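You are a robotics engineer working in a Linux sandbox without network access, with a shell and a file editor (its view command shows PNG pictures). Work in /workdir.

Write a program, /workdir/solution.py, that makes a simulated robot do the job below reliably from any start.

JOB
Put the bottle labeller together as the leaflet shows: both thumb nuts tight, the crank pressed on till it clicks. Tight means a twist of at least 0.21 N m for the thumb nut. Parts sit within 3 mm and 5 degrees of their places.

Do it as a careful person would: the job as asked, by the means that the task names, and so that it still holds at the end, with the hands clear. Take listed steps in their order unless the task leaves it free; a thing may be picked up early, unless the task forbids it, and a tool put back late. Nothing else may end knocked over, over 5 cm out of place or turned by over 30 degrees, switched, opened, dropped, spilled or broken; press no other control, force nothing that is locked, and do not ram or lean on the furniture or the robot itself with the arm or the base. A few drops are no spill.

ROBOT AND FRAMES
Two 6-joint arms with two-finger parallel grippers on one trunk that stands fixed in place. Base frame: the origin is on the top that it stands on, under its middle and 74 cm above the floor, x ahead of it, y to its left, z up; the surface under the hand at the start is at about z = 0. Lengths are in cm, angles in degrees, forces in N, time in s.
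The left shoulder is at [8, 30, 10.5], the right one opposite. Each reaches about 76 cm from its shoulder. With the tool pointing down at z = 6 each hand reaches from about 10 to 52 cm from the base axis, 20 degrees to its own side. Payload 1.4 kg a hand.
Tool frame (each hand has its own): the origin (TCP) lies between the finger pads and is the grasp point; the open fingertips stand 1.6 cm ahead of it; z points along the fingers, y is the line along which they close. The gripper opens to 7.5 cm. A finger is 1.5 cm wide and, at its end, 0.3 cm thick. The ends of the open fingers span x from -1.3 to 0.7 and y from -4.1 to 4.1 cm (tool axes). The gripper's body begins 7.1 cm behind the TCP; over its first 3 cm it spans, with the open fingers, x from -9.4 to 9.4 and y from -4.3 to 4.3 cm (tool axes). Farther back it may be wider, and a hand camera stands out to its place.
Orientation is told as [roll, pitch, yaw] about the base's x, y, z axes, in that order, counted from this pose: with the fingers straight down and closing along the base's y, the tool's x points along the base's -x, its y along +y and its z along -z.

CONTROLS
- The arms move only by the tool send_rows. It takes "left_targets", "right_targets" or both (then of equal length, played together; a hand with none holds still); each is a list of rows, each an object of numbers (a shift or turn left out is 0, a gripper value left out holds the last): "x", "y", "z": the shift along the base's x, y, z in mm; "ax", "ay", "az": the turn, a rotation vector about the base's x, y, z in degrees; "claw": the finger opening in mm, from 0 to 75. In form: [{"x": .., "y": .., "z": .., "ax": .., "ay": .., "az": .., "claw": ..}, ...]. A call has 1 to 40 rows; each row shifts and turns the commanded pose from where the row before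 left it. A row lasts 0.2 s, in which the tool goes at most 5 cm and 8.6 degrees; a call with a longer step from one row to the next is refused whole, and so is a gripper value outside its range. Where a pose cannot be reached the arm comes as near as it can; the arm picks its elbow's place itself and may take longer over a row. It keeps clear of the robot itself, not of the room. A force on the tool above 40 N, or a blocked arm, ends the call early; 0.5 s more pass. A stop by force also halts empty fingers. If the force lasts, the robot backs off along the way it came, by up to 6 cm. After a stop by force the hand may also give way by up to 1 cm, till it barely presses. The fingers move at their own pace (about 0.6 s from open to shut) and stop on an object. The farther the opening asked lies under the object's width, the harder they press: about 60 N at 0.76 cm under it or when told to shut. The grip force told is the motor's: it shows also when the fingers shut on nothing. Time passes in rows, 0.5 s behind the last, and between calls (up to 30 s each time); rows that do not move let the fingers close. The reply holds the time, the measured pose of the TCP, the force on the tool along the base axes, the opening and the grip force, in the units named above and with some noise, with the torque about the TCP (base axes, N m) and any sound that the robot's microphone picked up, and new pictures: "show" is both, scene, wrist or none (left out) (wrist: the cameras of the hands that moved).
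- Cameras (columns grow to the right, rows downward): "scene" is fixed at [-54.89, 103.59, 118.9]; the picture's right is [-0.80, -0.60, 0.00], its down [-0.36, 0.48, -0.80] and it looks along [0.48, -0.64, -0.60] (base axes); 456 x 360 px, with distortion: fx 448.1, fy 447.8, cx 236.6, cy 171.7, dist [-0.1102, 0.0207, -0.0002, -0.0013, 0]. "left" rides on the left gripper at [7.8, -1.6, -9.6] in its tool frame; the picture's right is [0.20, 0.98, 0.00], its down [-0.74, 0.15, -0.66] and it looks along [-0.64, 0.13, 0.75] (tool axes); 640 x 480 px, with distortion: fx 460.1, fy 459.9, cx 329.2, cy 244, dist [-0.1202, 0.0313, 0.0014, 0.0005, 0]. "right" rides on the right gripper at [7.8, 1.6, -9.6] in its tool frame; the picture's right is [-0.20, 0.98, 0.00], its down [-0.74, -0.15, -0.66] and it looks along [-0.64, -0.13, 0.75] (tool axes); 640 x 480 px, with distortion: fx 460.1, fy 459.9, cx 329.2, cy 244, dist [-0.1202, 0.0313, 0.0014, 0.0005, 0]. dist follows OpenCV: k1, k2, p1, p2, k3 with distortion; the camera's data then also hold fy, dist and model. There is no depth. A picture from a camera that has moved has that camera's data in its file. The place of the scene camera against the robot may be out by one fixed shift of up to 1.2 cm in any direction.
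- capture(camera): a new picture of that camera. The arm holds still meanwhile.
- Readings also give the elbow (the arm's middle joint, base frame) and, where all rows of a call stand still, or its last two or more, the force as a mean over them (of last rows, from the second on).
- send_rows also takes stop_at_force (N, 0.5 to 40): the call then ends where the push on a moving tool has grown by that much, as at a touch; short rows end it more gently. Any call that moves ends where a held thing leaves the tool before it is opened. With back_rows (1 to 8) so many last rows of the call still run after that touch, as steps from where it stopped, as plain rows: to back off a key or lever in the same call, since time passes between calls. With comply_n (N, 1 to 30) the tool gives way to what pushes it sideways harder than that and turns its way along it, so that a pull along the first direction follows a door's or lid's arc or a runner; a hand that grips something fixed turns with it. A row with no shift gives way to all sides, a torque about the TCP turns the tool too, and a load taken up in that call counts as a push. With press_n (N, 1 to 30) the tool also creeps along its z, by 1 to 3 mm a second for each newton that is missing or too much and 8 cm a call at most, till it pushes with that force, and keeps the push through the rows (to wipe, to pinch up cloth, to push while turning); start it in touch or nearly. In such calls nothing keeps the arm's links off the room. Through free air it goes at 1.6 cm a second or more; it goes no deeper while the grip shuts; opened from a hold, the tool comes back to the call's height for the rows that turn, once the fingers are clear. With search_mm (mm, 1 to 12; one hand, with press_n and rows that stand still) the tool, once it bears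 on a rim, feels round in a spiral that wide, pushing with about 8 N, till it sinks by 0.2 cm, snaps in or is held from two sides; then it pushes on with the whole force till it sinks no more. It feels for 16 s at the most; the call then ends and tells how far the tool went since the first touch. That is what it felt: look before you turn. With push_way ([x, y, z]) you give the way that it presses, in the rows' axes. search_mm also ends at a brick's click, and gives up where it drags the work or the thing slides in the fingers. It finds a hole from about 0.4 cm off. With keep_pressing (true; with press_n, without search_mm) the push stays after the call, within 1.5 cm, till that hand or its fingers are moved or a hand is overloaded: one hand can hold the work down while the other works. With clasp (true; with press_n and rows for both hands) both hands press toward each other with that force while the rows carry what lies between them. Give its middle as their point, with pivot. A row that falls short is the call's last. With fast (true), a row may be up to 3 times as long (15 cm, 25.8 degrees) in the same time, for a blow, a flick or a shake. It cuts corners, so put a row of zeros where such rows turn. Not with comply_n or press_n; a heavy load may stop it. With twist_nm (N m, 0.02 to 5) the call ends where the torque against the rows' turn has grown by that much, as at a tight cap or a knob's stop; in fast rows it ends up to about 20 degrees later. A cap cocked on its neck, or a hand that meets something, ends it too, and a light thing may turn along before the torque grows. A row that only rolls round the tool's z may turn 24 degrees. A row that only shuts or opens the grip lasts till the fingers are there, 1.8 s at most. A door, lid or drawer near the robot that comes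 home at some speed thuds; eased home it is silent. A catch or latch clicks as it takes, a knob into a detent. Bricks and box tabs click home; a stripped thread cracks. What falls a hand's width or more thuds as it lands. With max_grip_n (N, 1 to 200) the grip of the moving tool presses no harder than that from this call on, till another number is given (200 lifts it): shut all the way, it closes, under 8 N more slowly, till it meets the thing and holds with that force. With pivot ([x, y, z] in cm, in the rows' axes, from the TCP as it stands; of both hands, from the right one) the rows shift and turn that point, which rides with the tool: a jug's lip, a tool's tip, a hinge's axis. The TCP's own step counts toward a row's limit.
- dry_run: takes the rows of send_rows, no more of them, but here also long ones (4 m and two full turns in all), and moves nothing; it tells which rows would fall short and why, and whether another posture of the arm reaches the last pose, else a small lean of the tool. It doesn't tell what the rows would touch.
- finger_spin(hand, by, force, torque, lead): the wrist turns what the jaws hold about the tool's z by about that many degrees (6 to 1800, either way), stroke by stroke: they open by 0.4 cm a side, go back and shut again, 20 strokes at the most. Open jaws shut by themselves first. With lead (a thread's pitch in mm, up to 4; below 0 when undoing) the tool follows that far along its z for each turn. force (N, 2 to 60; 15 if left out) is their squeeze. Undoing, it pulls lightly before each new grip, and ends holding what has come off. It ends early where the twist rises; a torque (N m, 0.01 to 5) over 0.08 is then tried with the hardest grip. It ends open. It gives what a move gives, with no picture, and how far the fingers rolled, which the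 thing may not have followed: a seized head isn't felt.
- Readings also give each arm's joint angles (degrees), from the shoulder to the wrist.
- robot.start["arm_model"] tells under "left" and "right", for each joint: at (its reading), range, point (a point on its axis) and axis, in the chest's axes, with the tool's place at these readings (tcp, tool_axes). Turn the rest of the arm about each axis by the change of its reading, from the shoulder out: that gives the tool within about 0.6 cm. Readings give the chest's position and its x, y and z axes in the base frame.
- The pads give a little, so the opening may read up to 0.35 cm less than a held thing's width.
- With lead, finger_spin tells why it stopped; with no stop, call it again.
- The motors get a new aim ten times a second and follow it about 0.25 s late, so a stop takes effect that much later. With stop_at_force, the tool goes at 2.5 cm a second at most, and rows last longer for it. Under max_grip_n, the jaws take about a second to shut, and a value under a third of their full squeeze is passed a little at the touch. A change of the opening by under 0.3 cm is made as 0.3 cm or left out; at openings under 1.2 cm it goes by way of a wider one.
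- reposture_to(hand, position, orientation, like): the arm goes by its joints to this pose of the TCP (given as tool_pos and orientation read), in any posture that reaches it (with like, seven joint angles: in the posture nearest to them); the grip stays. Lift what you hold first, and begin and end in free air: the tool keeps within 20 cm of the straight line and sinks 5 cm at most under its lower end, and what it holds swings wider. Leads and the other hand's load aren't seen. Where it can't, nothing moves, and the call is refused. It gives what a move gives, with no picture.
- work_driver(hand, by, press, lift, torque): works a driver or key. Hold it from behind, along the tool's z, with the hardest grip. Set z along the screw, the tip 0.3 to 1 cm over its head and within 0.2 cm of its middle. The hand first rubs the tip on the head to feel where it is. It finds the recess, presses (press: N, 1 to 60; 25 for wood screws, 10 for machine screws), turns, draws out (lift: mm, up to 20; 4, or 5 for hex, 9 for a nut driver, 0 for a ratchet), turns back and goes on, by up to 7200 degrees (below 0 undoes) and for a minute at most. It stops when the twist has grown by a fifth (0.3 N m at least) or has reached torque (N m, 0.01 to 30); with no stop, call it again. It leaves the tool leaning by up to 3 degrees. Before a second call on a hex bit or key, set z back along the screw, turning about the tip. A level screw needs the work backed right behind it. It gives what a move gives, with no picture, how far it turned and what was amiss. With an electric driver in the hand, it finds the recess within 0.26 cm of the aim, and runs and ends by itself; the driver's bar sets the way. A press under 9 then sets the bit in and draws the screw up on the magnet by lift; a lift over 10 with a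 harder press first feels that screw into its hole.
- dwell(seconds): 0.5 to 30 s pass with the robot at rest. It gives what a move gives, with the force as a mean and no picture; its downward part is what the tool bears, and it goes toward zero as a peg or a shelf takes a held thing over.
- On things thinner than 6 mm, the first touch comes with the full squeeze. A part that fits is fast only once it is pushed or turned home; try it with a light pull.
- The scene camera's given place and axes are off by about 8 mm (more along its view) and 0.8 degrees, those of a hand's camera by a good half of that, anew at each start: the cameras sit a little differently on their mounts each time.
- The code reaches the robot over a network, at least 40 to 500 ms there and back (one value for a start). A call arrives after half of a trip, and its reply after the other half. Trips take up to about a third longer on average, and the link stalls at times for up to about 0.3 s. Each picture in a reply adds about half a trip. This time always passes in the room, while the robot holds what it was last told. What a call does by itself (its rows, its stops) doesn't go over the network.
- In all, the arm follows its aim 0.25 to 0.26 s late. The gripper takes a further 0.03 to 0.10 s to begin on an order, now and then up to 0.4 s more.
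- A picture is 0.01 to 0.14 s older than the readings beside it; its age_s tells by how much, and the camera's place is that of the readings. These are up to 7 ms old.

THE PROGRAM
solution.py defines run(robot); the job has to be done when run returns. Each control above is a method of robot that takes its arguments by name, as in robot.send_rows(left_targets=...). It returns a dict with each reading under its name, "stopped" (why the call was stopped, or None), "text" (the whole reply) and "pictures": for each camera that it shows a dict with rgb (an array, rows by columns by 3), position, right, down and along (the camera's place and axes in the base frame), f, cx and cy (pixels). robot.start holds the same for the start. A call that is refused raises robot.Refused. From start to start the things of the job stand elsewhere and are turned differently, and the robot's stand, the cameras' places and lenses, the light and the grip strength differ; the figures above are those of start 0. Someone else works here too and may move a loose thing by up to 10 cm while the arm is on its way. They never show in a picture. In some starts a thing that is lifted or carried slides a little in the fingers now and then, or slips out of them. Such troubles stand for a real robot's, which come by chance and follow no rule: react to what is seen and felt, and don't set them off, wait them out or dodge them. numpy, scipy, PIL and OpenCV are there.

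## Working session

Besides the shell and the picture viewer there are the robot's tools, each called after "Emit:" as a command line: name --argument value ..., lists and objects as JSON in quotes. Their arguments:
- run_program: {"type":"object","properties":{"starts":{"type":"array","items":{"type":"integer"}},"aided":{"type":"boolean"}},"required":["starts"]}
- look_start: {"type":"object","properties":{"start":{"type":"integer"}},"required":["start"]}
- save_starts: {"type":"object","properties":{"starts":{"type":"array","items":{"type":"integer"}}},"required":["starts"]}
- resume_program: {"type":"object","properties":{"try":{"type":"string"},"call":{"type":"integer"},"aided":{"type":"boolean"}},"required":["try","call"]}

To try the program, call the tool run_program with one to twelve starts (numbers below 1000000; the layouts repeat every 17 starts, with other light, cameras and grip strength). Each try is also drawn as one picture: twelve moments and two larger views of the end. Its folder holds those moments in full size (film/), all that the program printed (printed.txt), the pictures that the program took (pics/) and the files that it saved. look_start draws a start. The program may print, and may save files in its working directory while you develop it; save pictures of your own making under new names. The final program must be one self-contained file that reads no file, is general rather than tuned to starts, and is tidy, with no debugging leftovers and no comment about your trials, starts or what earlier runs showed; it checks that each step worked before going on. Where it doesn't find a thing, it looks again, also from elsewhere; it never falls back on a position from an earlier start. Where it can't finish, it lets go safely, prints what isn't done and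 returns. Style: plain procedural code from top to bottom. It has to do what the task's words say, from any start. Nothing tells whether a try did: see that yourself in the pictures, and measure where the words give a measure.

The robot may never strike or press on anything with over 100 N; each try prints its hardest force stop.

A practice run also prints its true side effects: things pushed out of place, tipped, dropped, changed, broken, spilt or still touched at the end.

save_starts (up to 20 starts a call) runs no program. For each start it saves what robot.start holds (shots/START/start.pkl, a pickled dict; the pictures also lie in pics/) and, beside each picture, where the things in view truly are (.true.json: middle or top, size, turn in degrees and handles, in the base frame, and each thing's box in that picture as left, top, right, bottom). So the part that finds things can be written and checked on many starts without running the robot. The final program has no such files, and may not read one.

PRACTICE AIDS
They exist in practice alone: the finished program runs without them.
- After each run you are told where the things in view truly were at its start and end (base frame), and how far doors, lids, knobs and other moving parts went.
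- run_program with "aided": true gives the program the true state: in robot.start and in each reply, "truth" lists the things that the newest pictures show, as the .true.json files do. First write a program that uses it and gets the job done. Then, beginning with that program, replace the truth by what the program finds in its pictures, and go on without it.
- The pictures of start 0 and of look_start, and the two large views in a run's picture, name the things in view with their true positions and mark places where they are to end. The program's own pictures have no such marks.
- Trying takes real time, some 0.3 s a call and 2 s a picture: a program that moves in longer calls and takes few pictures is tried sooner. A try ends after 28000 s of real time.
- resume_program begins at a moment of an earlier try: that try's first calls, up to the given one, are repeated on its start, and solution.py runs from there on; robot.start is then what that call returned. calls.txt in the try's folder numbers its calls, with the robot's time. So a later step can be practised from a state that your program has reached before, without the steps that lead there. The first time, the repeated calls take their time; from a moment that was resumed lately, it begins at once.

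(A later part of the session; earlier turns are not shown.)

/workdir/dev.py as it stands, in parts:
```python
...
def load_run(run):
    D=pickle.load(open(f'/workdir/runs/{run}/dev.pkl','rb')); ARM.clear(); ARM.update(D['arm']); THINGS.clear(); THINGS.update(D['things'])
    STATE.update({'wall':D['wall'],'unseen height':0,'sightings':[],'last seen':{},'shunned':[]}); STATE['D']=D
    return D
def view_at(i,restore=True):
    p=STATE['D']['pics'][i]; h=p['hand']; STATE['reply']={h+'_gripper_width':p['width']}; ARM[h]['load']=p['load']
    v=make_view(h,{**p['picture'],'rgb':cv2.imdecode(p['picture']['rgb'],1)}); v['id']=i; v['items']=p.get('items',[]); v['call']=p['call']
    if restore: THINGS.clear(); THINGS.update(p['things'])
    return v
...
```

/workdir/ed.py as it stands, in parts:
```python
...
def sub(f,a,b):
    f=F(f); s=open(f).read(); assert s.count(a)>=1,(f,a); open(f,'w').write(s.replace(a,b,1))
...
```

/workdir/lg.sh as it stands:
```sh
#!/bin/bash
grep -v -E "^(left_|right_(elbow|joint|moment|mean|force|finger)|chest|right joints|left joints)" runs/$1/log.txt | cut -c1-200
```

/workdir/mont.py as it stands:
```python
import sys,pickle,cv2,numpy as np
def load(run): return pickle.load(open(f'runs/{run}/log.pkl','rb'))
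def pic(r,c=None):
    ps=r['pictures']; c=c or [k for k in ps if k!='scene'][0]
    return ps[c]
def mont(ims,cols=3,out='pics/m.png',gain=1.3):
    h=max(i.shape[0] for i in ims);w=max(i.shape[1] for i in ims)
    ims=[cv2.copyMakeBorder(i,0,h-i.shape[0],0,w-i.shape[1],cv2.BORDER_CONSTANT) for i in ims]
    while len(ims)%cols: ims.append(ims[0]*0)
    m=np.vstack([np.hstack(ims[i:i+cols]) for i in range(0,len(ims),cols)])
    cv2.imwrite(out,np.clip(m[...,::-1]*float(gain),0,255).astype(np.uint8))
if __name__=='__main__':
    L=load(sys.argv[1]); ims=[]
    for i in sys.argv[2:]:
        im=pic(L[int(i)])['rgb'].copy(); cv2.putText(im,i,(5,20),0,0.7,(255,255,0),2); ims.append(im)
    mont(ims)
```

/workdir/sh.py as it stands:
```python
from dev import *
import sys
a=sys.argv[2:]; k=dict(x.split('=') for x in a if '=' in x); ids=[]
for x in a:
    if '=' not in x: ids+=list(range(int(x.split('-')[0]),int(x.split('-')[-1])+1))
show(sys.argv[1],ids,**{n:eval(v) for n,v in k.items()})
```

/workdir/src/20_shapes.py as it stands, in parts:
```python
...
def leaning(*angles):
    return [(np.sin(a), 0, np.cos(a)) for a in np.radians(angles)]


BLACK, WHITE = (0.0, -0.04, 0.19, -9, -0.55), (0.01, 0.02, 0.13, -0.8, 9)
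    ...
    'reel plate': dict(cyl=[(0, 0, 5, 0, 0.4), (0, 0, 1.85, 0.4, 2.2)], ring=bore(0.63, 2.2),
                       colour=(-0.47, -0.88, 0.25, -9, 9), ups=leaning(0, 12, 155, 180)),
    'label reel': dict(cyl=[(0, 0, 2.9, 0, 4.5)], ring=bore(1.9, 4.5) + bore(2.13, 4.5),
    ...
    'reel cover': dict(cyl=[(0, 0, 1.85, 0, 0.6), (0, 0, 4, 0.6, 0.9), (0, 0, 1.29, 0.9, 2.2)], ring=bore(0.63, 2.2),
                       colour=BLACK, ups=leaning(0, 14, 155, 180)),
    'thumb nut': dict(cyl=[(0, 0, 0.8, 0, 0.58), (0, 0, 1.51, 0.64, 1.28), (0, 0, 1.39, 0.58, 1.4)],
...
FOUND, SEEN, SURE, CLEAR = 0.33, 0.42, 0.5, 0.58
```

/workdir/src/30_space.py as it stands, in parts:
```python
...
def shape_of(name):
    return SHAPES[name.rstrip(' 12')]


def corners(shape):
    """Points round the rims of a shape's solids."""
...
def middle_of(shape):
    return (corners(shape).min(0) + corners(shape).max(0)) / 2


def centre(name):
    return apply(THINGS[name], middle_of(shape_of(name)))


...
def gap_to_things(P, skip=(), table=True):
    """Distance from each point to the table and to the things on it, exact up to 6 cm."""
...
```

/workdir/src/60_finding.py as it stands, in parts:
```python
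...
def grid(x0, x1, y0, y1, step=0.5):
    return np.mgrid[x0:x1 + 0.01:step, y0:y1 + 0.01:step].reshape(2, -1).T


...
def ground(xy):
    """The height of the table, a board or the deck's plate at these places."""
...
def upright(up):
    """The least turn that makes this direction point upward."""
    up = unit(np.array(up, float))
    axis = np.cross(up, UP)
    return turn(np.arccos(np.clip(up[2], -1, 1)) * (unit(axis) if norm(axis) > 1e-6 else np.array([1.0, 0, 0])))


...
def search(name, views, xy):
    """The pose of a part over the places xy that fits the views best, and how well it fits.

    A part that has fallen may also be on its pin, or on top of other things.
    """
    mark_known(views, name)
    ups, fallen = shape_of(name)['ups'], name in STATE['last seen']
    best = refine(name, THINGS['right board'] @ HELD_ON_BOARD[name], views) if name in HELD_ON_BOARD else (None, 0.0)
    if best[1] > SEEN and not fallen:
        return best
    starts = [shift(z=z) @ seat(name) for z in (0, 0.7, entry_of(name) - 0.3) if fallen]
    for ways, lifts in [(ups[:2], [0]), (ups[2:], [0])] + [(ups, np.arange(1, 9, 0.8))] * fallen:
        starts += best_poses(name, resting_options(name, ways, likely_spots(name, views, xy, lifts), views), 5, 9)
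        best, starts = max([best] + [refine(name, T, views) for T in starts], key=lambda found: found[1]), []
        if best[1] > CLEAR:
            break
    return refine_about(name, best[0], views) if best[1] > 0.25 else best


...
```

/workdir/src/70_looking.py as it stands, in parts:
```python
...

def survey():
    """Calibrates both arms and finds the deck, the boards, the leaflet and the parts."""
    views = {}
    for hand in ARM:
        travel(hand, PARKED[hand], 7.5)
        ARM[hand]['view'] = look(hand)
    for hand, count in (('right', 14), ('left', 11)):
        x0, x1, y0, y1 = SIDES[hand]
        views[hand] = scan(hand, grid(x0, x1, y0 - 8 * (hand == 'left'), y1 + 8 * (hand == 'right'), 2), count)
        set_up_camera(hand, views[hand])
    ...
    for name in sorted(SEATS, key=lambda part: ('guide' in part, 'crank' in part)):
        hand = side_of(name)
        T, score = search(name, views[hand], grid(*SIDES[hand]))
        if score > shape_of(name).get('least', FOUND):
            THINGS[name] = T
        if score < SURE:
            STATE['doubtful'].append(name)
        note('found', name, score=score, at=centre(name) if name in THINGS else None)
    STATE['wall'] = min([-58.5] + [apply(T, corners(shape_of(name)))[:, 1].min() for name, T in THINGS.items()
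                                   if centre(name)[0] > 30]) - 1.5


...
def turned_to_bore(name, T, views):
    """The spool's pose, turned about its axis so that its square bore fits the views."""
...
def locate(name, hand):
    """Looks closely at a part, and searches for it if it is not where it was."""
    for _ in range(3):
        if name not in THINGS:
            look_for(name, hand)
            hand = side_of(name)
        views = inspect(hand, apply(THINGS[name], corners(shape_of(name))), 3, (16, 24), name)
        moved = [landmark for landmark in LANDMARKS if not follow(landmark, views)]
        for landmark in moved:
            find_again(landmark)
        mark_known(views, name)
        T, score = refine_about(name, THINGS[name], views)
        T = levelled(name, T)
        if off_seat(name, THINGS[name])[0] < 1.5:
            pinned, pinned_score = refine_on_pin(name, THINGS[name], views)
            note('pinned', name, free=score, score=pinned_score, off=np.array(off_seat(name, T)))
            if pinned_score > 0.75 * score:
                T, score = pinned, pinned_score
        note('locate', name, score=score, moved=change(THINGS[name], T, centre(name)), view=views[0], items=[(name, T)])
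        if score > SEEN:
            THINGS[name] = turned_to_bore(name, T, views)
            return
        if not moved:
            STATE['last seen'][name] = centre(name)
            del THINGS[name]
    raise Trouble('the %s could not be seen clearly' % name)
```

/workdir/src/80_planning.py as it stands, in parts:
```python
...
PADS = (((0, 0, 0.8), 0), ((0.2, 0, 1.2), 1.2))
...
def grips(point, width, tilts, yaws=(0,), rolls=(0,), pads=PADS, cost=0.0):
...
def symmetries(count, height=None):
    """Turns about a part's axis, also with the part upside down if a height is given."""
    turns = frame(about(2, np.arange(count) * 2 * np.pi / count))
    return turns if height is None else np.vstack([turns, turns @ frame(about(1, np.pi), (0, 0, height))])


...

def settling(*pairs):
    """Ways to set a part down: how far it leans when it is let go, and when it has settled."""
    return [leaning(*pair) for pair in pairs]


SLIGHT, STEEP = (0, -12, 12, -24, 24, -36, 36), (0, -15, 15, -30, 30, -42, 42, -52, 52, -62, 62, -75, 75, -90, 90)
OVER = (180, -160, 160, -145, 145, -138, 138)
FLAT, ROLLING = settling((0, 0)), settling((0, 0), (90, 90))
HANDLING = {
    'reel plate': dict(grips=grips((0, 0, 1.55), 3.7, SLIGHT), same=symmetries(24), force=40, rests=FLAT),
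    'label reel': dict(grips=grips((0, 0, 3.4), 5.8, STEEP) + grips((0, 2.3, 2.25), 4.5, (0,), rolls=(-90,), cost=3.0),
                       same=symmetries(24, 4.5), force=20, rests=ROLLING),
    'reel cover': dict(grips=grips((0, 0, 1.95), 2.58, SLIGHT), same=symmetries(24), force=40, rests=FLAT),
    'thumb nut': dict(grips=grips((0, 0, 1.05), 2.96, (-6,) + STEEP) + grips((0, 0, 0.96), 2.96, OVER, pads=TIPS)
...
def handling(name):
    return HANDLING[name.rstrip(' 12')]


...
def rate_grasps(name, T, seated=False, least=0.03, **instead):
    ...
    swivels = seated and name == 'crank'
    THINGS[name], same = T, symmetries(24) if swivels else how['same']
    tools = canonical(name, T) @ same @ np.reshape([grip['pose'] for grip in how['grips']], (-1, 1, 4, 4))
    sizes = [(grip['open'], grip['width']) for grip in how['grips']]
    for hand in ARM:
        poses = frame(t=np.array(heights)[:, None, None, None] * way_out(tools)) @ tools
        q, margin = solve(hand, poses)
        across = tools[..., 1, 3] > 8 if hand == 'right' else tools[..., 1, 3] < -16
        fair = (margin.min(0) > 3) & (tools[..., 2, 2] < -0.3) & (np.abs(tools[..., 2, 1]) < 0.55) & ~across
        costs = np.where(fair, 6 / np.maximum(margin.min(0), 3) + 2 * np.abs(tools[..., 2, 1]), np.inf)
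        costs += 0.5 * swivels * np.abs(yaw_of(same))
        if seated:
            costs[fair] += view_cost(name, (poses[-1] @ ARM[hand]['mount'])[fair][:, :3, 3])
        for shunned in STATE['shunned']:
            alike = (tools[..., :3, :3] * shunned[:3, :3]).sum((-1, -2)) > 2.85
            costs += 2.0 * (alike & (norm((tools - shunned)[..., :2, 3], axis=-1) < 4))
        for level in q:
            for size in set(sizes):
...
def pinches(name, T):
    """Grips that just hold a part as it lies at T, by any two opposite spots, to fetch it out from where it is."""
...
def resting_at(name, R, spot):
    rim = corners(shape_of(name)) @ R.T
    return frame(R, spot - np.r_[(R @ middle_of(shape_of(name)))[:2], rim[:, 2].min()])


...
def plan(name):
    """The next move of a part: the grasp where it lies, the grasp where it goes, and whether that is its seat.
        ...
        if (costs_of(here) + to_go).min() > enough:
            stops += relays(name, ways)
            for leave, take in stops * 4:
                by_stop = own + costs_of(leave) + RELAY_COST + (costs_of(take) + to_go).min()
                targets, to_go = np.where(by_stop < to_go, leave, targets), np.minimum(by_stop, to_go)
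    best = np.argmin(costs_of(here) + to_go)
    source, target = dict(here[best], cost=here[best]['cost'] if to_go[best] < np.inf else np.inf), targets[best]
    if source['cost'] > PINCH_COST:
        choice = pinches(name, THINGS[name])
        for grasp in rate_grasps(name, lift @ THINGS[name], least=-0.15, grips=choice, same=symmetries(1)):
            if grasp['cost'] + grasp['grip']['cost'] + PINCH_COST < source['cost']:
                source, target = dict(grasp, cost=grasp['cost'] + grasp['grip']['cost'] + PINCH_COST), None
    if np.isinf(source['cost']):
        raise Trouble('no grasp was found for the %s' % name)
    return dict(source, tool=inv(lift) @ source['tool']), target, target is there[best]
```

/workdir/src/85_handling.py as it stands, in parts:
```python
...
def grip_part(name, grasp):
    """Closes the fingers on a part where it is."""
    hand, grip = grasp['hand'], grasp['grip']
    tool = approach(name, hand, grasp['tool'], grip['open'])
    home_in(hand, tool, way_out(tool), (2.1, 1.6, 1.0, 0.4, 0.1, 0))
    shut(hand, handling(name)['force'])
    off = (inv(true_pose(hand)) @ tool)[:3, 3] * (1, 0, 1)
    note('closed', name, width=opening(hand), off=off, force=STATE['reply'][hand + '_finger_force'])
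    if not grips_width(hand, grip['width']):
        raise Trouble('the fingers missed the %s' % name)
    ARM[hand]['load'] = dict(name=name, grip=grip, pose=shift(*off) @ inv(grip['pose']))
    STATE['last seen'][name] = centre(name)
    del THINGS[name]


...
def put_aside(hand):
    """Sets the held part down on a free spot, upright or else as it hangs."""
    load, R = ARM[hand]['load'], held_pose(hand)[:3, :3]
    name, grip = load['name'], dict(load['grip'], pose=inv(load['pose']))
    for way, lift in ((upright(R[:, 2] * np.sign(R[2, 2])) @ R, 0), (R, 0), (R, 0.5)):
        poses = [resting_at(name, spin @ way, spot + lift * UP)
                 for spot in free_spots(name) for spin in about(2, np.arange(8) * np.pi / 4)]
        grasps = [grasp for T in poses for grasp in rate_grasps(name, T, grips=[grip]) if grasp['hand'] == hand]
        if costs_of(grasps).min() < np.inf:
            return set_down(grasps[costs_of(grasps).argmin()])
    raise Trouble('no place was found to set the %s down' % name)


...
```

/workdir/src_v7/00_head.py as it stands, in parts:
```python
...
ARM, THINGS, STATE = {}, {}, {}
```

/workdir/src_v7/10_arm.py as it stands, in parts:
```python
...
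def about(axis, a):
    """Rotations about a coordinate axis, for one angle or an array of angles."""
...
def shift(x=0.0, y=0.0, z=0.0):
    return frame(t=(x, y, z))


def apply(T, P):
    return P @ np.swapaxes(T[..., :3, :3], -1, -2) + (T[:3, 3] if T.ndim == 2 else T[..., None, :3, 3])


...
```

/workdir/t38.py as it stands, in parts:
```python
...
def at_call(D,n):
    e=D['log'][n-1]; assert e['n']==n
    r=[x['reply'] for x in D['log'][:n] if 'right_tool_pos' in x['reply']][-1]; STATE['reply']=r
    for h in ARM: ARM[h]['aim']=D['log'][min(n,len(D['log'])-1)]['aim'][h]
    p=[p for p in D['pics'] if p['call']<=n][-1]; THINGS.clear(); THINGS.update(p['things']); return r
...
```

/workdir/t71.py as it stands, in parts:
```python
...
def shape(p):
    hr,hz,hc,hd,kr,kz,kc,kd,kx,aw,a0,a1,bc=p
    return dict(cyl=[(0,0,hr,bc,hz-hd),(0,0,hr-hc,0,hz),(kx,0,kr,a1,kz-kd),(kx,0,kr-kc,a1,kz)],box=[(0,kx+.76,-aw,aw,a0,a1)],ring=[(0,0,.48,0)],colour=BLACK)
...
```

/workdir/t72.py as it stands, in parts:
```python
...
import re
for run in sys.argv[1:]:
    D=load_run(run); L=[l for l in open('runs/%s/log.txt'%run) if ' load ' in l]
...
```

```bash
cd /workdir && ./lg.sh 021_start612 | awk '$1>=57 && $1<=100' | cut -c1-170 | tail -12; for r in 021_start613 021_start615 021_start618 021_start621; do echo == $r; ./lg.sh $r | grep -E " (DROP|FAILED|trouble|search|update|again|plan|locate|closed|approach) " | grep -v "stopped on its way | None" | cut -c1-170 | awk '/FAILED/{f=1} {a[NR]=$0} END{for(i=1;i<=NR;i++) if (a[i] ~ /FAILED/) {for(j=(i>22?i-22:1);j<=i;j++) print a[j]; print "--"}}' ; done
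```

```text
  90 ! {'stops so far': 1}
  91 ! {'stops so far': 1}
  92 ! {'stops so far': 1}
  93 ! {'stops so far': 1}
  93    287 mount reel plate real=415.47
  94 ! {'stops so far': 1}
  95 ! {'stops so far': 1}
  97 ! {'stops so far': 1}
  99 ! {'stops so far': 1}
 100    310 locate reel plate score=0.71 moved=[1.1 -0.0 0.3 0.4 -0.5 -0.1] pic41
 100    310 check reel plate beside=35.64 over=-0.84 lean=8.40
 100    310 plan reel plate hand=left final=True pinch=False costs=[0.35 0.44 1.70] tilts=[15.60 24.00] at=[48.23 25.82 1.86]
== 021_start613
  63    180 locate reel plate score=0.70 moved=[1.4 2.3 0.3 -0.3 -0.5 -0.0] pic27
  63    180 plan reel plate hand=left final=True pinch=False costs=[0.31 0.49 1.70] tilts=[24.00 24.00] at=[40.25 24.30 1.88]
  68    188 approach reel plate score=0.71 moved=[0.1 0.4 0.4 0.3 -0.2 0.0] pic30
  75    196 closed reel plate width=3.59 off=[-0.35 -0.00 -0.22] force=36.00
  77    202 DROP reel plate at=[38.07 -4.83 15.42] up=[0.09 -0.01 1.00]
  99    243 search reel plate score=0.21 at=[37.94 -5.74 5.35]
 121    292 search reel plate score=0.23 at=[38.89 -7.22 5.44]
 145    358 search reel plate score=0.23 at=[38.89 -7.22 5.44]
 145    358 trouble  text=the reel plate was not found | None
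 164    413 search reel plate score=0.18 at=[37.80 -6.01 4.54]
 187    470 search reel plate score=0.19 at=[39.03 -6.74 2.25]
 211    539 search reel plate score=0.19 at=[39.03 -6.74 2.25]
 211    539 trouble  text=the reel plate was not found | None
 230    590 search reel plate score=0.18 at=[37.74 -6.20 4.37]
 253    644 search reel plate score=0.28 at=[38.04 -7.39 7.53]
 277    722 search reel plate score=0.28 at=[38.04 -7.39 7.53]
 277    722 trouble  text=the reel plate was not found | None
 296    770 search reel plate score=0.18 at=[37.33 -7.19 2.74]
 319    823 search reel plate score=0.20 at=[39.96 -6.15 3.36]
 344    902 search reel plate score=0.20 at=[39.96 -6.15 3.36]
 344    902 trouble  text=the reel plate was not found | None
 348    915 FAILED reel plate 
--
== 021_start615
  98    285 DROP reel plate at=[36.25 -7.35 15.60] up=[0.10 -0.01 1.00]
 121    336 search reel plate score=0.59 at=[33.64 -0.53 1.77]
 127    354 locate reel plate score=0.60 moved=[-0.9 1.3 0.7 0.5 0.2 0.0] pic48
 127    354 plan reel plate hand=right final=True pinch=False costs=[0.83 1.19 0.00] tilts=[0.84 0.26] at=[33.54 -0.40 2.94]
 134    376 approach reel plate score=0.60 moved=[0.4 -0.4 0.7 -0.2 0.1 0.0] pic51
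 141    387 closed reel plate width=0.00 off=[-0.01 -0.00 -0.10] force=9.90
 141    387 trouble  text=the fingers missed the reel plate | None
 153    428 locate reel plate score=0.57 moved=[-0.6 0.3 -0.2 0.4 -0.1 4.3] pic52
 153    428 plan reel plate hand=right final=True pinch=False costs=[0.86 1.19 0.00] tilts=[0.95 0.26] at=[33.52 -0.40 2.99]
 160    456 approach reel plate score=0.58 moved=[-0.7 -1.3 0.3 -0.5 -0.4 -0.0] pic55
 167    470 closed reel plate width=0.00 off=[0.08 0.00 -0.16] force=1.80
 167    470 trouble  text=the fingers missed the reel plate | None
 178    502 locate reel plate score=0.60 moved=[-1.5 2.8 -1.3 -0.4 0.3 0.0] pic56
 178    502 plan reel plate hand=right final=True pinch=False costs=[0.92 1.18 0.00] tilts=[0.27 0.26] at=[33.30 -0.25 2.89]
 184    523 approach reel plate score=0.58 moved=[1.4 -0.5 0.9 0.5 0.4 -0.0] pic59
 191    534 closed reel plate width=0.00 off=[0.02 0.00 -0.05] force=8.50
 191    534 trouble  text=the fingers missed the reel plate | None
 202    569 locate reel plate score=0.55 moved=[-2.1 -1.9 -1.1 -0.1 -0.5 0.5] pic60
 202    569 plan reel plate hand=right final=True pinch=False costs=[0.93 1.19 0.00] tilts=[0.55 0.26] at=[33.23 -0.49 2.87]
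 208    594 approach reel plate score=0.61 moved=[-0.3 0.5 1.0 -0.3 -0.2 -0.0] pic63
 215    604 closed reel plate width=0.05 off=[0.05 -0.00 -0.07] force=0.10
 215    604 trouble  text=the fingers missed the reel plate | None
 219    611 FAILED reel plate 
--
== 021_start618
 234    551 DROP reel cover at=[36.84 -6.36 14.21] up=[0.09 0.01 1.00]
 256    608 search reel cover score=0.68 at=[37.47 3.04 1.48]
 262    629 locate reel cover score=0.62 moved=[-0.2 1.1 0.1 0.9 0.0 0.0] pic67
 262    629 plan reel cover hand=right final=True pinch=False costs=[0.36 0.40 1.70] tilts=[24.74 24.00] at=[37.45 3.16 2.59]
 268    648 approach reel cover score=0.58 moved=[-0.4 0.9 1.0 -0.1 -0.1 -0.0] pic70
 275    659 closed reel cover width=3.53 off=[0.04 0.00 -0.03] force=32.60
 275    659 trouble  text=the fingers missed the reel cover | None
 287    700 locate reel cover score=0.66 moved=[1.7 -0.4 -1.1 -0.7 -0.1 -0.0] pic71
 287    700 plan reel cover hand=right final=True pinch=False costs=[0.37 0.40 1.70] tilts=[24.39 24.00] at=[37.58 3.20 2.58]
 294    724 approach reel cover score=0.59 moved=[-0.4 0.5 0.9 0.3 0.1 0.0] pic74
 301    734 closed reel cover width=3.57 off=[0.04 0.00 -0.04] force=32.70
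 301    734 trouble  text=the fingers missed the reel cover | None
 313    772 locate reel cover score=0.66 moved=[-0.7 0.3 -1.3 -0.1 -0.1 -0.0] pic75
 313    772 plan reel cover hand=right final=True pinch=False costs=[0.41 0.40 1.70] tilts=[24.47 24.00] at=[37.47 3.27 2.54]
 319    792 approach reel cover score=0.58 moved=[0.2 -0.3 1.3 -0.1 -0.1 -0.0] pic78
 326    802 closed reel cover width=3.46 off=[0.06 -0.00 0.08] force=33.00
 326    802 trouble  text=the fingers missed the reel cover | None
 338    840 locate reel cover score=0.66 moved=[0.0 -0.4 -1.7 0.1 0.2 0.0] pic79
 338    840 plan reel cover hand=left final=True pinch=False costs=[0.35 0.52 1.70] tilts=[24.10 24.00] at=[37.50 3.20 2.50]
 343    849 approach reel cover score=0.69 moved=[2.0 0.8 1.5 -0.3 -0.1 -0.0] pic82
 350    859 closed reel cover width=3.53 off=[-0.12 0.00 -0.09] force=32.80
 350    859 trouble  text=the fingers missed the reel cover | None
 354    866 FAILED reel cover 
--
== 021_start621
 508   1053 approach guide roller 2 score=0.75 moved=[-0.1 0.7 -0.3 -0.0 0.2 -0.1] pic123
 515   1062 closed guide roller 2 width=2.04 off=[0.06 0.00 -0.07] force=52.30
 517   1068 DROP guide roller 2 at=[28.10 -13.13 14.05] up=[0.95 -0.21 -0.23]
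 539   1118 search guide roller 2 score=0.32 at=[29.21 -20.33 2.59]
 562   1201 search guide roller 2 score=0.44 at=[31.74 -60.78 -0.22]
 586   1284 search guide roller 2 score=0.44 at=[31.74 -60.78 -0.22]
 586   1284 trouble  text=the guide roller 2 was not found | None
 605   1356 search guide roller 2 score=0.47 at=[31.55 -18.84 0.98]
 628   1437 search guide roller 2 score=0.47 at=[56.22 -61.36 -0.26]
 651   1528 search guide roller 2 score=0.47 at=[56.22 -61.36 -0.26]
 651   1528 trouble  text=the guide roller 2 was not found | None
 671   1612 search guide roller 2 score=0.42 at=[29.29 -13.62 2.27]
 694   1689 search guide roller 2 score=0.44 at=[35.77 -61.36 0.68]
 717   1774 search guide roller 2 score=0.44 at=[35.77 -61.36 0.68]
 717   1774 trouble  text=the guide roller 2 was not found | None
 737   1855 search guide roller 2 score=0.34 at=[37.94 -21.90 2.68]
 760   1936 search guide roller 2 score=0.52 at=[35.78 -61.07 0.90]
 767   1989 locate guide roller 2 score=0.31 moved=[-6.1 -1.8 0.7 -2.1 1.7 -0.6] pic229
 782   2030 search guide roller 2 score=0.42 at=[31.89 -60.37 0.58]
 805   2107 search guide roller 2 score=0.47 at=[31.50 -60.40 0.93]
 829   2192 search guide roller 2 score=0.47 at=[31.50 -60.40 0.93]
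 829   2192 trouble  text=the guide roller 2 was not found | None
 833   2223 FAILED guide roller 2 
--
1195   3023 search peel plate score=0.44 at=[30.60 -22.89 2.26]
1217   3096 search peel plate score=0.52 at=[35.85 -59.67 0.96]
1224   3147 locate peel plate score=0.43 moved=[5.4 -1.6 0.5 5.0 3.4 -3.6] pic352
1224   3147 plan peel plate hand=right final=True pinch=False costs=[0.83 0.57 1.00] tilts=[40.88 0.26] at=[36.10 -57.83 2.95]
1230   3164 approach peel plate score=0.36 moved=[-0.3 -0.1 1.0 0.1 0.1 -0.0] pic355
1237   3173 closed peel plate width=0.00 off=[-0.21 0.00 -0.21] force=40.20
1237   3173 trouble  text=the fingers missed the peel plate | None
1249   3200 locate peel plate score=0.45 moved=[2.8 -8.1 -11.7 -0.2 -0.2 0.3] pic356
1249   3200 plan peel plate hand=right final=True pinch=False costs=[2.35 0.61 2.81] tilts=[55.98 15.00] at=[36.36 -58.65 1.87]
1255   3217 approach peel plate score=0.30 moved=[-2.0 0.5 2.3 -0.1 0.0 -0.0] pic359
1262   3226 closed peel plate width=0.00 off=[-0.03 0.00 -0.05] force=39.70
1262   3226 trouble  text=the fingers missed the peel plate | None
1274   3255 locate peel plate score=0.47 moved=[-2.2 -3.2 -1.3 -2.1 1.3 -0.6] pic360
1274   3255 plan peel plate hand=right final=True pinch=False costs=[4.84 0.81 2.50] tilts=[43.21 0.26] at=[35.94 -58.92 1.98]
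1280   3276 approach peel plate score=0.35 moved=[-0.7 -0.3 3.5 0.1 -0.3 -0.1] pic363
1287   3284 closed peel plate width=0.00 off=[-0.14 0.00 -0.08] force=39.80
1287   3284 trouble  text=the fingers missed the peel plate | None
1299   3317 locate peel plate score=0.46 moved=[-2.7 3.7 -1.3 9.5 -0.8 0.4] pic364
1299   3317 plan peel plate hand=right final=True pinch=False costs=[6.17 0.38 1.31] tilts=[48.67 15.00] at=[35.61 -58.58 2.20]
1305   3340 approach peel plate score=0.33 moved=[0.1 0.0 -0.3 0.0 -0.0 -0.0] pic367
1312   3349 closed peel plate width=0.00 off=[-0.09 0.00 -0.06] force=39.90
1312   3349 trouble  text=the fingers missed the peel plate | None
1316   3355 FAILED peel plate 
--
1780   4355 locate peel plate score=0.42 moved=[4.3 2.9 2.4 -5.3 1.2 -0.8] pic456
1794   4395 search peel plate score=0.57 at=[52.13 -60.25 2.16]
1800   4432 locate peel plate score=0.56 moved=[-1.5 2.0 -2.8 -9.5 1.6 -0.7] pic466
1800   4432 plan peel plate hand=right final=False pinch=True costs=[33.46 33.46 2.80] tilts=[56.76 56.76] at=[49.18 -60.09 1.85]
1806   4456 approach peel plate score=0.18 moved=[-1.0 0.0 -0.7 -0.0 -0.0 -0.0] pic469
1806   4456 trouble  text=the peel plate is no longer where it was | None
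1818   4484 locate peel plate score=0.56 moved=[10.4 6.1 2.8 -17.8 -2.0 0.7] pic470
1818   4484 plan peel plate hand=right final=False pinch=True costs=[9.46 9.46 2.55] tilts=[43.44 43.44] at=[50.22 -59.48 2.13]
1823   4500 approach peel plate score=0.28 moved=[0.4 -0.5 0.1 -0.2 -0.0 -0.1] pic473
1830   4509 closed peel plate width=0.00 off=[0.18 -0.00 -0.19] force=39.80
1830   4509 trouble  text=the fingers missed the peel plate | None
1842   4527 locate peel plate score=0.54 moved=[-7.5 -3.4 -4.3 0.0 0.5 0.1] pic474
1842   4527 plan peel plate hand=right final=False pinch=True costs=[11.47 11.47 3.12] tilts=[54.89 54.89] at=[49.52 -59.86 1.71]
1847   4547 approach peel plate score=0.38 moved=[-0.8 0.4 3.1 -0.1 0.0 -0.0] pic477
1854   4556 closed peel plate width=0.00 off=[-0.02 0.00 -0.10] force=39.90
1854   4556 trouble  text=the fingers missed the peel plate | None
1866   4581 locate peel plate score=0.62 moved=[5.2 0.0 -3.7 7.3 12.8 -6.6] pic478
1866   4581 plan peel plate hand=right final=False pinch=True costs=[15.43 15.43 2.94] tilts=[54.90 54.90] at=[49.95 -59.82 1.65]
1872   4604 approach peel plate score=0.19 moved=[-0.0 0.1 0.9 -0.0 -0.0 0.0] pic481
1872   4604 trouble  text=the peel plate is no longer where it was | None
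1883   4629 locate peel plate score=0.58 moved=[2.8 -11.0 -21.3 4.2 -7.2 2.8] pic482
1883   4629 trouble  text=no grasp was found for the peel plate | None
1887   4644 FAILED peel plate 
--
```

```bash
cd /workdir && python sh.py 021_start615 48 49 50 51 cols=4 allthings=True crop=330 s=1 && cp pics/m.png pics/a.png && python sh.py 021_start618 67 68 69 70 cols=4 allthings=True crop=330 && cp pics/m.png pics/b.png && python sh.py 021_start613 31-38 cols=4 s=0.5 plain=True && cp pics/m.png pics/c.png; python - <<'E'
import cv2,numpy as np
ims=[cv2.imread(f'/workdir/pics/{n}.png') for n in 'abc']
w=max(i.shape[1] for i in ims); cv2.imwrite('/workdir/pics/m.png',np.vstack([np.pad(i,((0,0),(0,w-i.shape[1]),(0,0))) for i in ims]))
E
./lg.sh 021_start612 | awk '$1>=65 && $1<=93' | grep -v "{'stops so far': 1}$" | cut -c1-250
```

```text
  65    198 follow right board share=0.69 count=202 moved=[1.9 -1.1 1.5 -0.0 -0.0 0.0]
  65    198 locate crank score=0.14 moved=[-3.7 -13.3 -3.5 -2.2 6.7 7.0] pic27
  80    240 search crank score=0.39 at=[46.64 -56.42 2.07]
  89 ! {'stopped': 'stopped in row 4 (right hand): the arm was blocked; the commanded pose is now the measured one', 'the right forearm leant on something, up to 14 N': '', 'stops so far': 1, 'stopped
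  89    282 trouble  text=the right hand was stopped on its way | stopped in row 4 (right hand): the arm was blocked; the commanded pose is now the measured one
  93    287 mount reel plate real=415.47
```

View /workdir/pics/m.png

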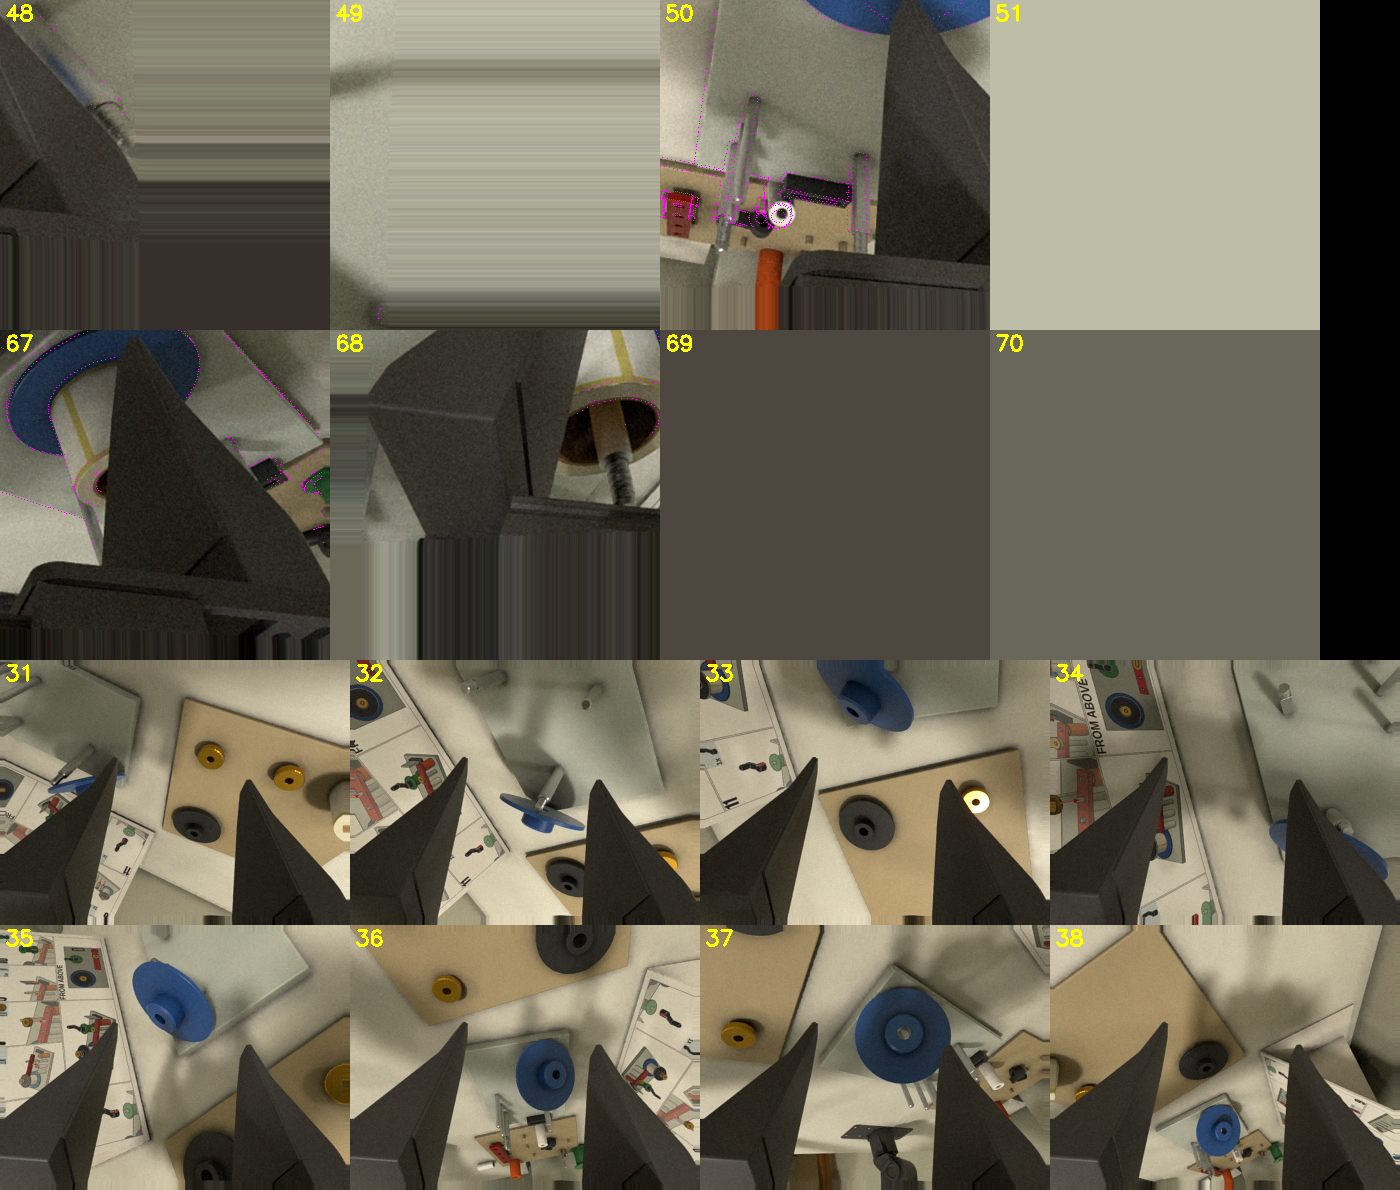

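```bash
cd /workdir && python sh.py 021_start615 48 49 50 51 cols=4 s=0.5 && cp pics/m.png pics/a.png && python sh.py 021_start618 67 68 69 70 cols=4 s=0.5 && cp pics/m.png pics/b.png; python sh.py 021_start615 48 51 cols=2 s=2 crop=700 && cp pics/m.png pics/c.png; python - <<'E'
import cv2,numpy as np
ims=[cv2.imread(f'/workdir/pics/{n}.png') for n in 'abc']
w=max(i.shape[1] for i in ims); cv2.imwrite('/workdir/pics/m.png',np.vstack([np.pad(i,((0,0),(0,w-i.shape[1]),(0,0))) for i in ims]))
E
```

```text
(no output)
```

View /workdir/pics/m.png

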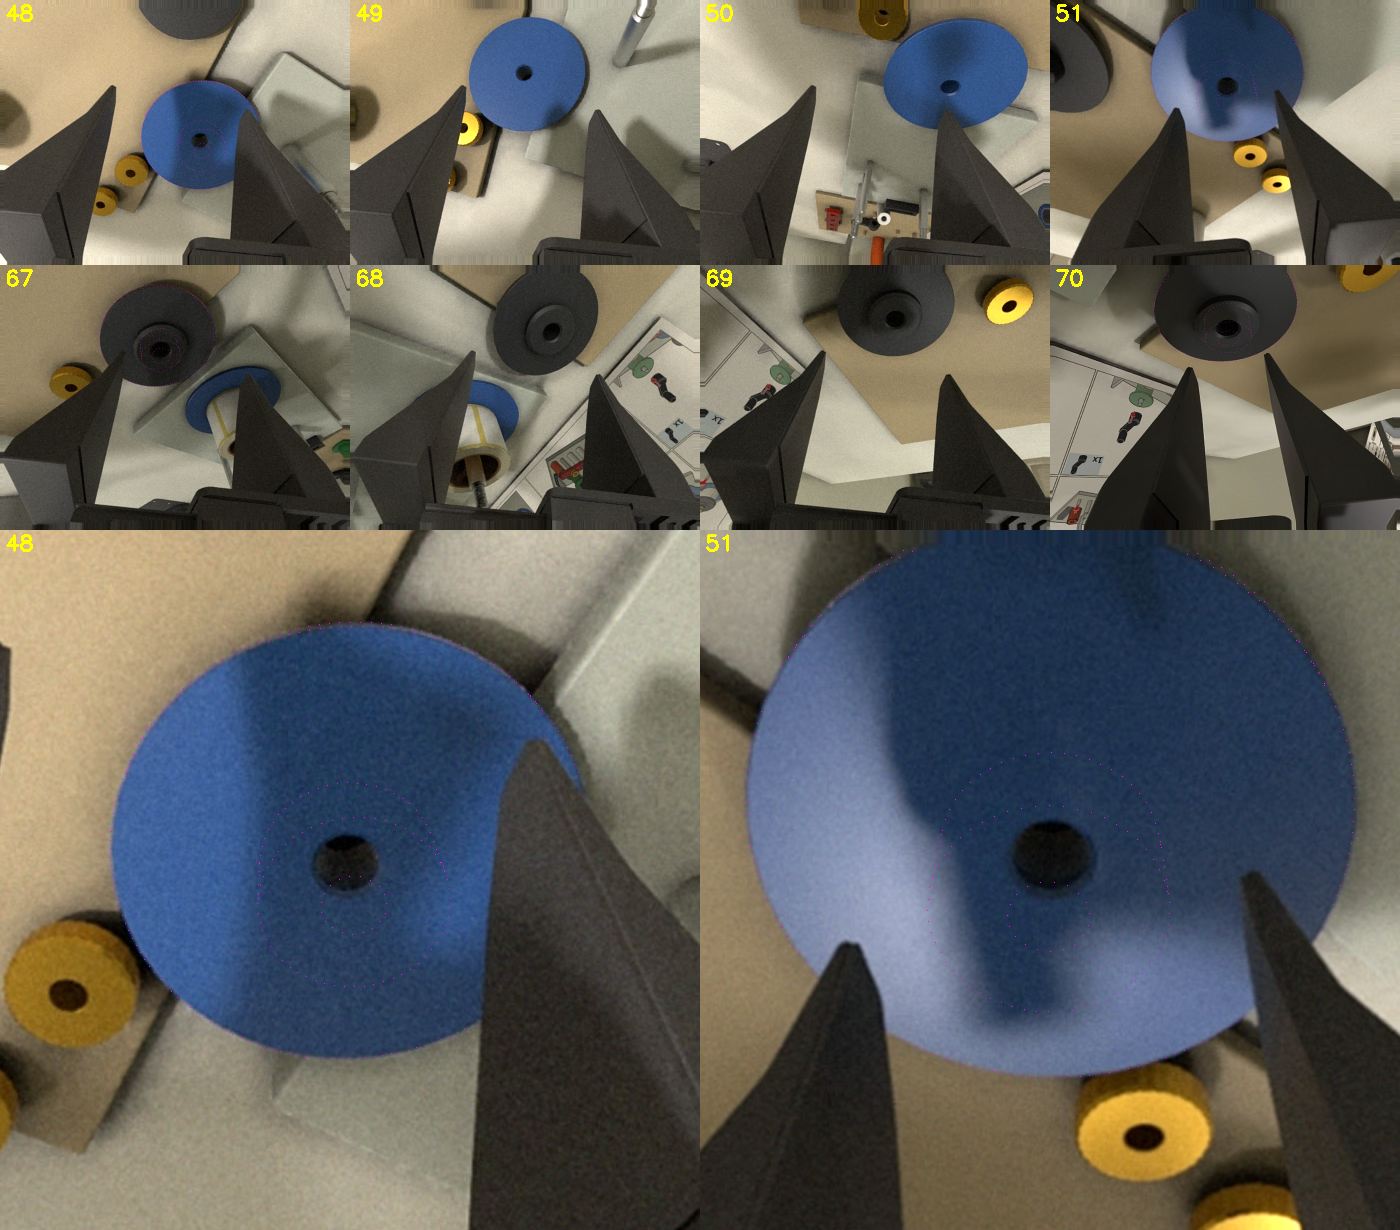

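```bash
cd /workdir && cp -r src src_v8 && cat ed.py && python - <<'E'
from ed import *
sub('70',"""    STATE['wall'] = min([-58.5] + [apply(T, corners(shape_of(name)))[:, 1].min() for name, T in THINGS.items()
                                   if centre(name)[0] > 30]) - 1.5
""","""    STATE['wall'] -= 1.5
    for name in THINGS.keys() - STATE['doubtful']:
        widen_room(name)
""")
sub('70',"""def survey():
""","""def widen_room(name):
    \"\"\"The wall on the right lies beyond each thing that has been seen clearly.\"\"\"
    if centre(name)[0] > 30:
        STATE['wall'] = min(STATE['wall'], apply(THINGS[name], corners(shape_of(name)))[:, 1].min() - 1.5)


def survey():
""")
sub('70',"""        if score > SEEN:
            THINGS[name] = turned_to_bore(name, T, views)
            return
""","""        if score > SEEN:
            THINGS[name] = turned_to_bore(name, T, views)
            if score > SURE and name not in STATE['last seen']:
                widen_room(name)
            return
""")
sub('60',"""    for ways, lifts in [(ups[:2], [0]), (ups[2:], [0])] + [(ups, np.arange(1, 9, 0.8))] * fallen:
""","""    for stage, (ways, lifts) in enumerate([(ups[:2], [0]), (ups[2:], [0])] + [(ups, np.arange(1, 9, 0.8))] * fallen):
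""")
sub('60',"""        if best[1] > CLEAR:
            break
    return refine_about""","""        if best[1] > CLEAR and stage >= fallen:
            break
    return refine_about""")
sub('20',"ups=leaning(0, 12, 155, 180)),","ups=leaning(0, 12, 155, 180, 30, 50, 70, 110, 132)),")
sub('20',"colour=BLACK, ups=leaning(0, 14, 155, 180)),","colour=BLACK, ups=leaning(0, 14, 155, 180, 32, 52, 72, 110, 132)),")
E
cat t67.py
```

```text
import re
def sub(f,a,b):
    f=F(f); s=open(f).read(); assert s.count(a)>=1,(f,a); open(f,'w').write(s.replace(a,b,1))
def F(f):
    import glob; return glob.glob('/workdir/src/%s*.py'%f)[0]
def func(f,name,new):
    f=F(f); s=open(f).read(); m=re.search(r'^def %s\(.*?(?=\n\n\n|\n?\Z)'%name,s,re.S|re.M); assert m,(f,name)
    rest=s[m.end():]
    open(f,'w').write(s[:m.start()]+new.strip('\n')+(rest if new.strip() else rest.lstrip('\n')))
from dev import *
import time,dev; dev.note=lambda *a,**k: print(a,k)
for run,name,a,b,seen in (('020_start518','guide roller 2',509,532,(29.9,-18.6,13)),('020_start515','peel plate',729,752,(41,-46,9)),('020_start515','peel plate',758,772,(42,-59,0)),('020_start518','press roller',809,829,(27,-31,9))):
    D=load_run(run); ids=[i for i,p in enumerate(D['pics']) if a<p['call']<=b]; V=[view_at(i) for i in ids]; THINGS.pop(name,None)
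    STATE['last seen'][name]=np.array(seen); x,y,_=seen; t=time.time()
    xy=grid(max(x-13,6),x+13,y-13,y+13) if name!="press roller" else grid(6,54,-64,-9); update_parts(V,xy); T,s=search(name,V,xy); print(run,name,len(V),round(s,2),apply(T,middle_of(shape_of(name))),T[2,:3],'%.0fs'%(time.time()-t))
```

```bash
cd /workdir && cat > t75.py <<'E'
from dev import *
import time,dev
for run,name,a,b,seen in (('021_start613','reel plate',78,99,(38,-4.8,15)),('021_start613','reel plate',146,164,(38,-4.8,15)),('021_start615','reel plate',99,121,(36,-7,15)),('021_start618','reel cover',235,256,(36.8,-6.4,14))):
    D=load_run(run); ids=[i for i,p in enumerate(D['pics']) if a<p['call']<=b]; V=[view_at(i) for i in ids]; THINGS.pop(name,None)
    STATE['last seen'][name]=np.array(seen); x,y,_=seen; t=time.time()
    xy=grid(max(x-13,6),x+13,y-13,y+13); T,s=search(name,V,xy); print(run,name,len(V),round(s,2),apply(T,middle_of(shape_of(name))),T[2,:3],np.degrees(np.arccos(T[2,2])).round(),'%.0fs'%(time.time()-t))
E
python t75.py
```

```text
021_start613 reel plate 7 0.7 [38.83 -4.84  6.14] [0.82 0.07 0.57] 55.0 7s
021_start613 reel plate 7 0.74 [38.85 -4.73  6.24] [0.82 0.07 0.57] 55.0 7s
021_start615 reel plate 7 0.76 [33.65 -0.49  1.09] [ 0.   -0.01 -1.  ] 180.0 9s
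021_start618 reel cover 7 0.74 [37.49  3.13  1.9 ] [ 0.  0. -1.] 180.0 15s
```

```bash
cd /workdir && python - <<'E'
from ed import *
sub('80','''def settling(*pairs):''','''def rim_grips(radius, height, width):
    """Grips on the rim of a disc that lies on its head. If it lies flat they come askew, and tip it as they close."""
    found = []
    for yaw, spin in product((0, 180), symmetries(24)):
        square, *askew = grips((0, 0.8 - radius, height), width, (0,), (yaw,), (90, 110, 118), PADS[1:])
        found += [dict(grip, pose=spin @ grip['pose'], held=spin @ square['pose']) for grip in [square] + askew]
    return found


def settling(*pairs):''')
sub('80',"""    'reel plate': dict(grips=grips((0, 0, 1.55), 3.7, SLIGHT), same=symmetries(24), force=40, rests=FLAT),""",
"""    'reel plate': dict(grips=grips((0, 0, 1.55), 3.7, SLIGHT), same=symmetries(24), force=40, rests=TIPPED,
                       rim=rim_grips(5, 0.2, 0.4)),""")
sub('80',"""    'reel cover': dict(grips=grips((0, 0, 1.95), 2.58, SLIGHT), same=symmetries(24), force=40, rests=FLAT),""",
"""    'reel cover': dict(grips=grips((0, 0, 1.95), 2.58, SLIGHT), same=symmetries(24), force=40, rests=TIPPED,
                       rim=rim_grips(4, 0.75, 0.3)),""")
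sub('80',"FLAT, ROLLING = settling((0, 0)), settling((0, 0), (90, 90))","FLAT, ROLLING, TIPPED = settling((0, 0)), settling((0, 0), (90, 90)), settling((0, 0), (22, 0), (35, 0))")
sub('80',"""        fair = (margin.min(0) > 3) & (tools[..., 2, 2] < -0.3) & (np.abs(tools[..., 2, 1]) < 0.55) & ~across
""","""        even = (np.abs(tools[..., 2, 1]) < 0.55) | ('rim' in how)
        fair = (margin.min(0) > 3) & (tools[..., 2, 2] < -0.3) & even & ~across
""")
sub('80',"""        choice = pinches(name, THINGS[name])
""","""        choice = pinches(name, THINGS[name]) + handling(name).get('rim', [])
""")
sub('85',"pose=shift(*off) @ inv(grip['pose']))","pose=shift(*off) @ inv(grip.get('held', grip['pose'])))")
sub('85','''    """Sets the held part down on a free spot, upright or else as it hangs."""''','''    """Sets the held part down on a free spot, in one of the ways in which it rests well, or else as it hangs."""''')
sub('85',"""    for way, lift in ((upright(R[:, 2] * np.sign(R[2, 2])) @ R, 0), (R, 0), (R, 0.5)):
""","""    for way, lift in [(upright(ups[0]), 0) for ups in handling(name)['rests']] + [(R, 0), (R, 0.5)]:
""")
E
cat > t76.py <<'E'
from t38 import *
import time,sys
rng=np.random.default_rng(1); tot={}
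for run in ('019_start408','019_start411','019_start415','019_start417','019_start422','020_start515'):
  for name in ('reel plate','reel cover'):
    D=load_run(run); n=[k[1] for k in D['snap'] if k[0]==name][0]; at_call(D,n+1)
    for h in ARM: ARM[h]['load']=None
    res=[]
    while len(res)<6:
        THINGS.pop(name,None); xy=rng.uniform((24,-8),(48,26)); lean=180 if len(res)%2 else 152
        R=about(2,rng.uniform(0,6.3))@upright(leaning(lean)[0]); T=resting_at(name,R,np.r_[xy,ground(xy[None])])
        if gap_to_things(apply(T,corners(shape_of(name)))).min()<-0.05: continue
        THINGS[name]=T; t=time.time()
        try:
            s,tg,fin=plan(name); r='rim' if 'held' in s['grip'] else 'pinch'
            res.append('%d@%.0f,%.0f %s %s %.0f'%(lean,*xy,r,s['hand'][0],s['cost']))
        except Trouble: r='none'; res.append('%d@%.0f,%.0f none'%(lean,*xy))
        tot[name,lean,r]=tot.get((name,lean,r),0)+1
    print(run,name,' | '.join(res),'%.0fs'%(time.time()-t),flush=True)
print(sorted(tot.items()))
E
timeout 560 python t76.py
```

```text
019_start408 reel plate 152@47,3 rim r 10 | 180@32,19 rim l 10 | 152@35,-3 rim l 10 | 180@29,1 rim l 11 | 152@31,8 rim r 9 | 180@31,-3 rim l 10 24s
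019_start408 reel cover 152@43,13 pinch l 9 | 180@25,10 pinch l 8 | 152@25,14 pinch l 8 | 180@36,9 pinch l 8 | 152@28,20 pinch l 9 | 180@45,22 pinch l 8 24sTraceback (most recent call last):
  File "/workdir/t76.py", line 15, in <module>
    s,tg,fin=plan(name); r='rim' if 'held' in s['grip'] else 'pinch'
             ~~~~^^^^^^
  File "/workdir/src/80_planning.py", line 234, in plan
    there = rate_grasps(name, seat(name), seated=True)
                              ~~~~^^^^^^
  File "/workdir/src/30_space.py", line 31, in seat
    return THINGS['deck'] @ shift(*SEATS[name][:3])
           ~~~~~~^^^^^^^^
KeyError: 'deck'
```

```bash
cd /workdir && python - <<'E'
from ed import *
sub('80',"(90, 110, 118), PADS[1:])","(90, 110, 118), PADS[1:], -7)")
s=open('t76.py').read().replace("at_call(D,n+1)","at_call(D,n+8)").replace("for run in ('019_start408','019_start411','019_start415','019_start417','019_start422','020_start515'):","for run in sys.argv[1:]:").replace("len(res)<6","len(res)<8")
open('t76.py','w').write(s)
E
nproc; for r in 019_start408 019_start411 019_start415 020_start515; do OMP_NUM_THREADS=1 timeout 570 python t76.py $r > /tmp/o_$r.txt 2>&1 & done; wait; cat /tmp/o_0*.txt
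```

```text
2
019_start408 reel plate 152@47,3 rim r 3 | 180@32,19 rim l 3 | 152@35,-3 rim l 3 | 180@29,1 rim l 4 | 152@31,8 rim r 2 | 180@31,-3 rim l 3 | 152@36,-4 rim l 2 | 180@25,10 rim r 3 46s
019_start411 reel plate 152@36,24 rim l 2 | 180@44,6 rim r 4 | 152@35,-3 rim l 3 | 180@31,8 rim l 3 | 152@31,-3 rim l 2 | 180@36,-4 rim l 3 | 152@25,10 rim r 3 | 180@38,1 rim l 4 48s
019_start415 reel plate 152@36,24 rim l 2 | 180@44,6 rim l 3 | 152@25,18 rim l 3 | 180@32,19 rim l 3 | 152@31,8 rim r 2 | 180@47,17 rim l 4 | 152@31,-3 rim r 2 | 180@36,-4 rim l 3 48s
020_start515 reel plate 152@36,24 rim l 2 | 180@44,6 rim l 3 | 152@25,18 rim l 3 | 180@32,19 rim l 3 | 152@31,8 rim l 2 | 180@47,17 rim l 3 | 152@43,13 rim l 2 | 180@25,10 rim l 3 42s
```

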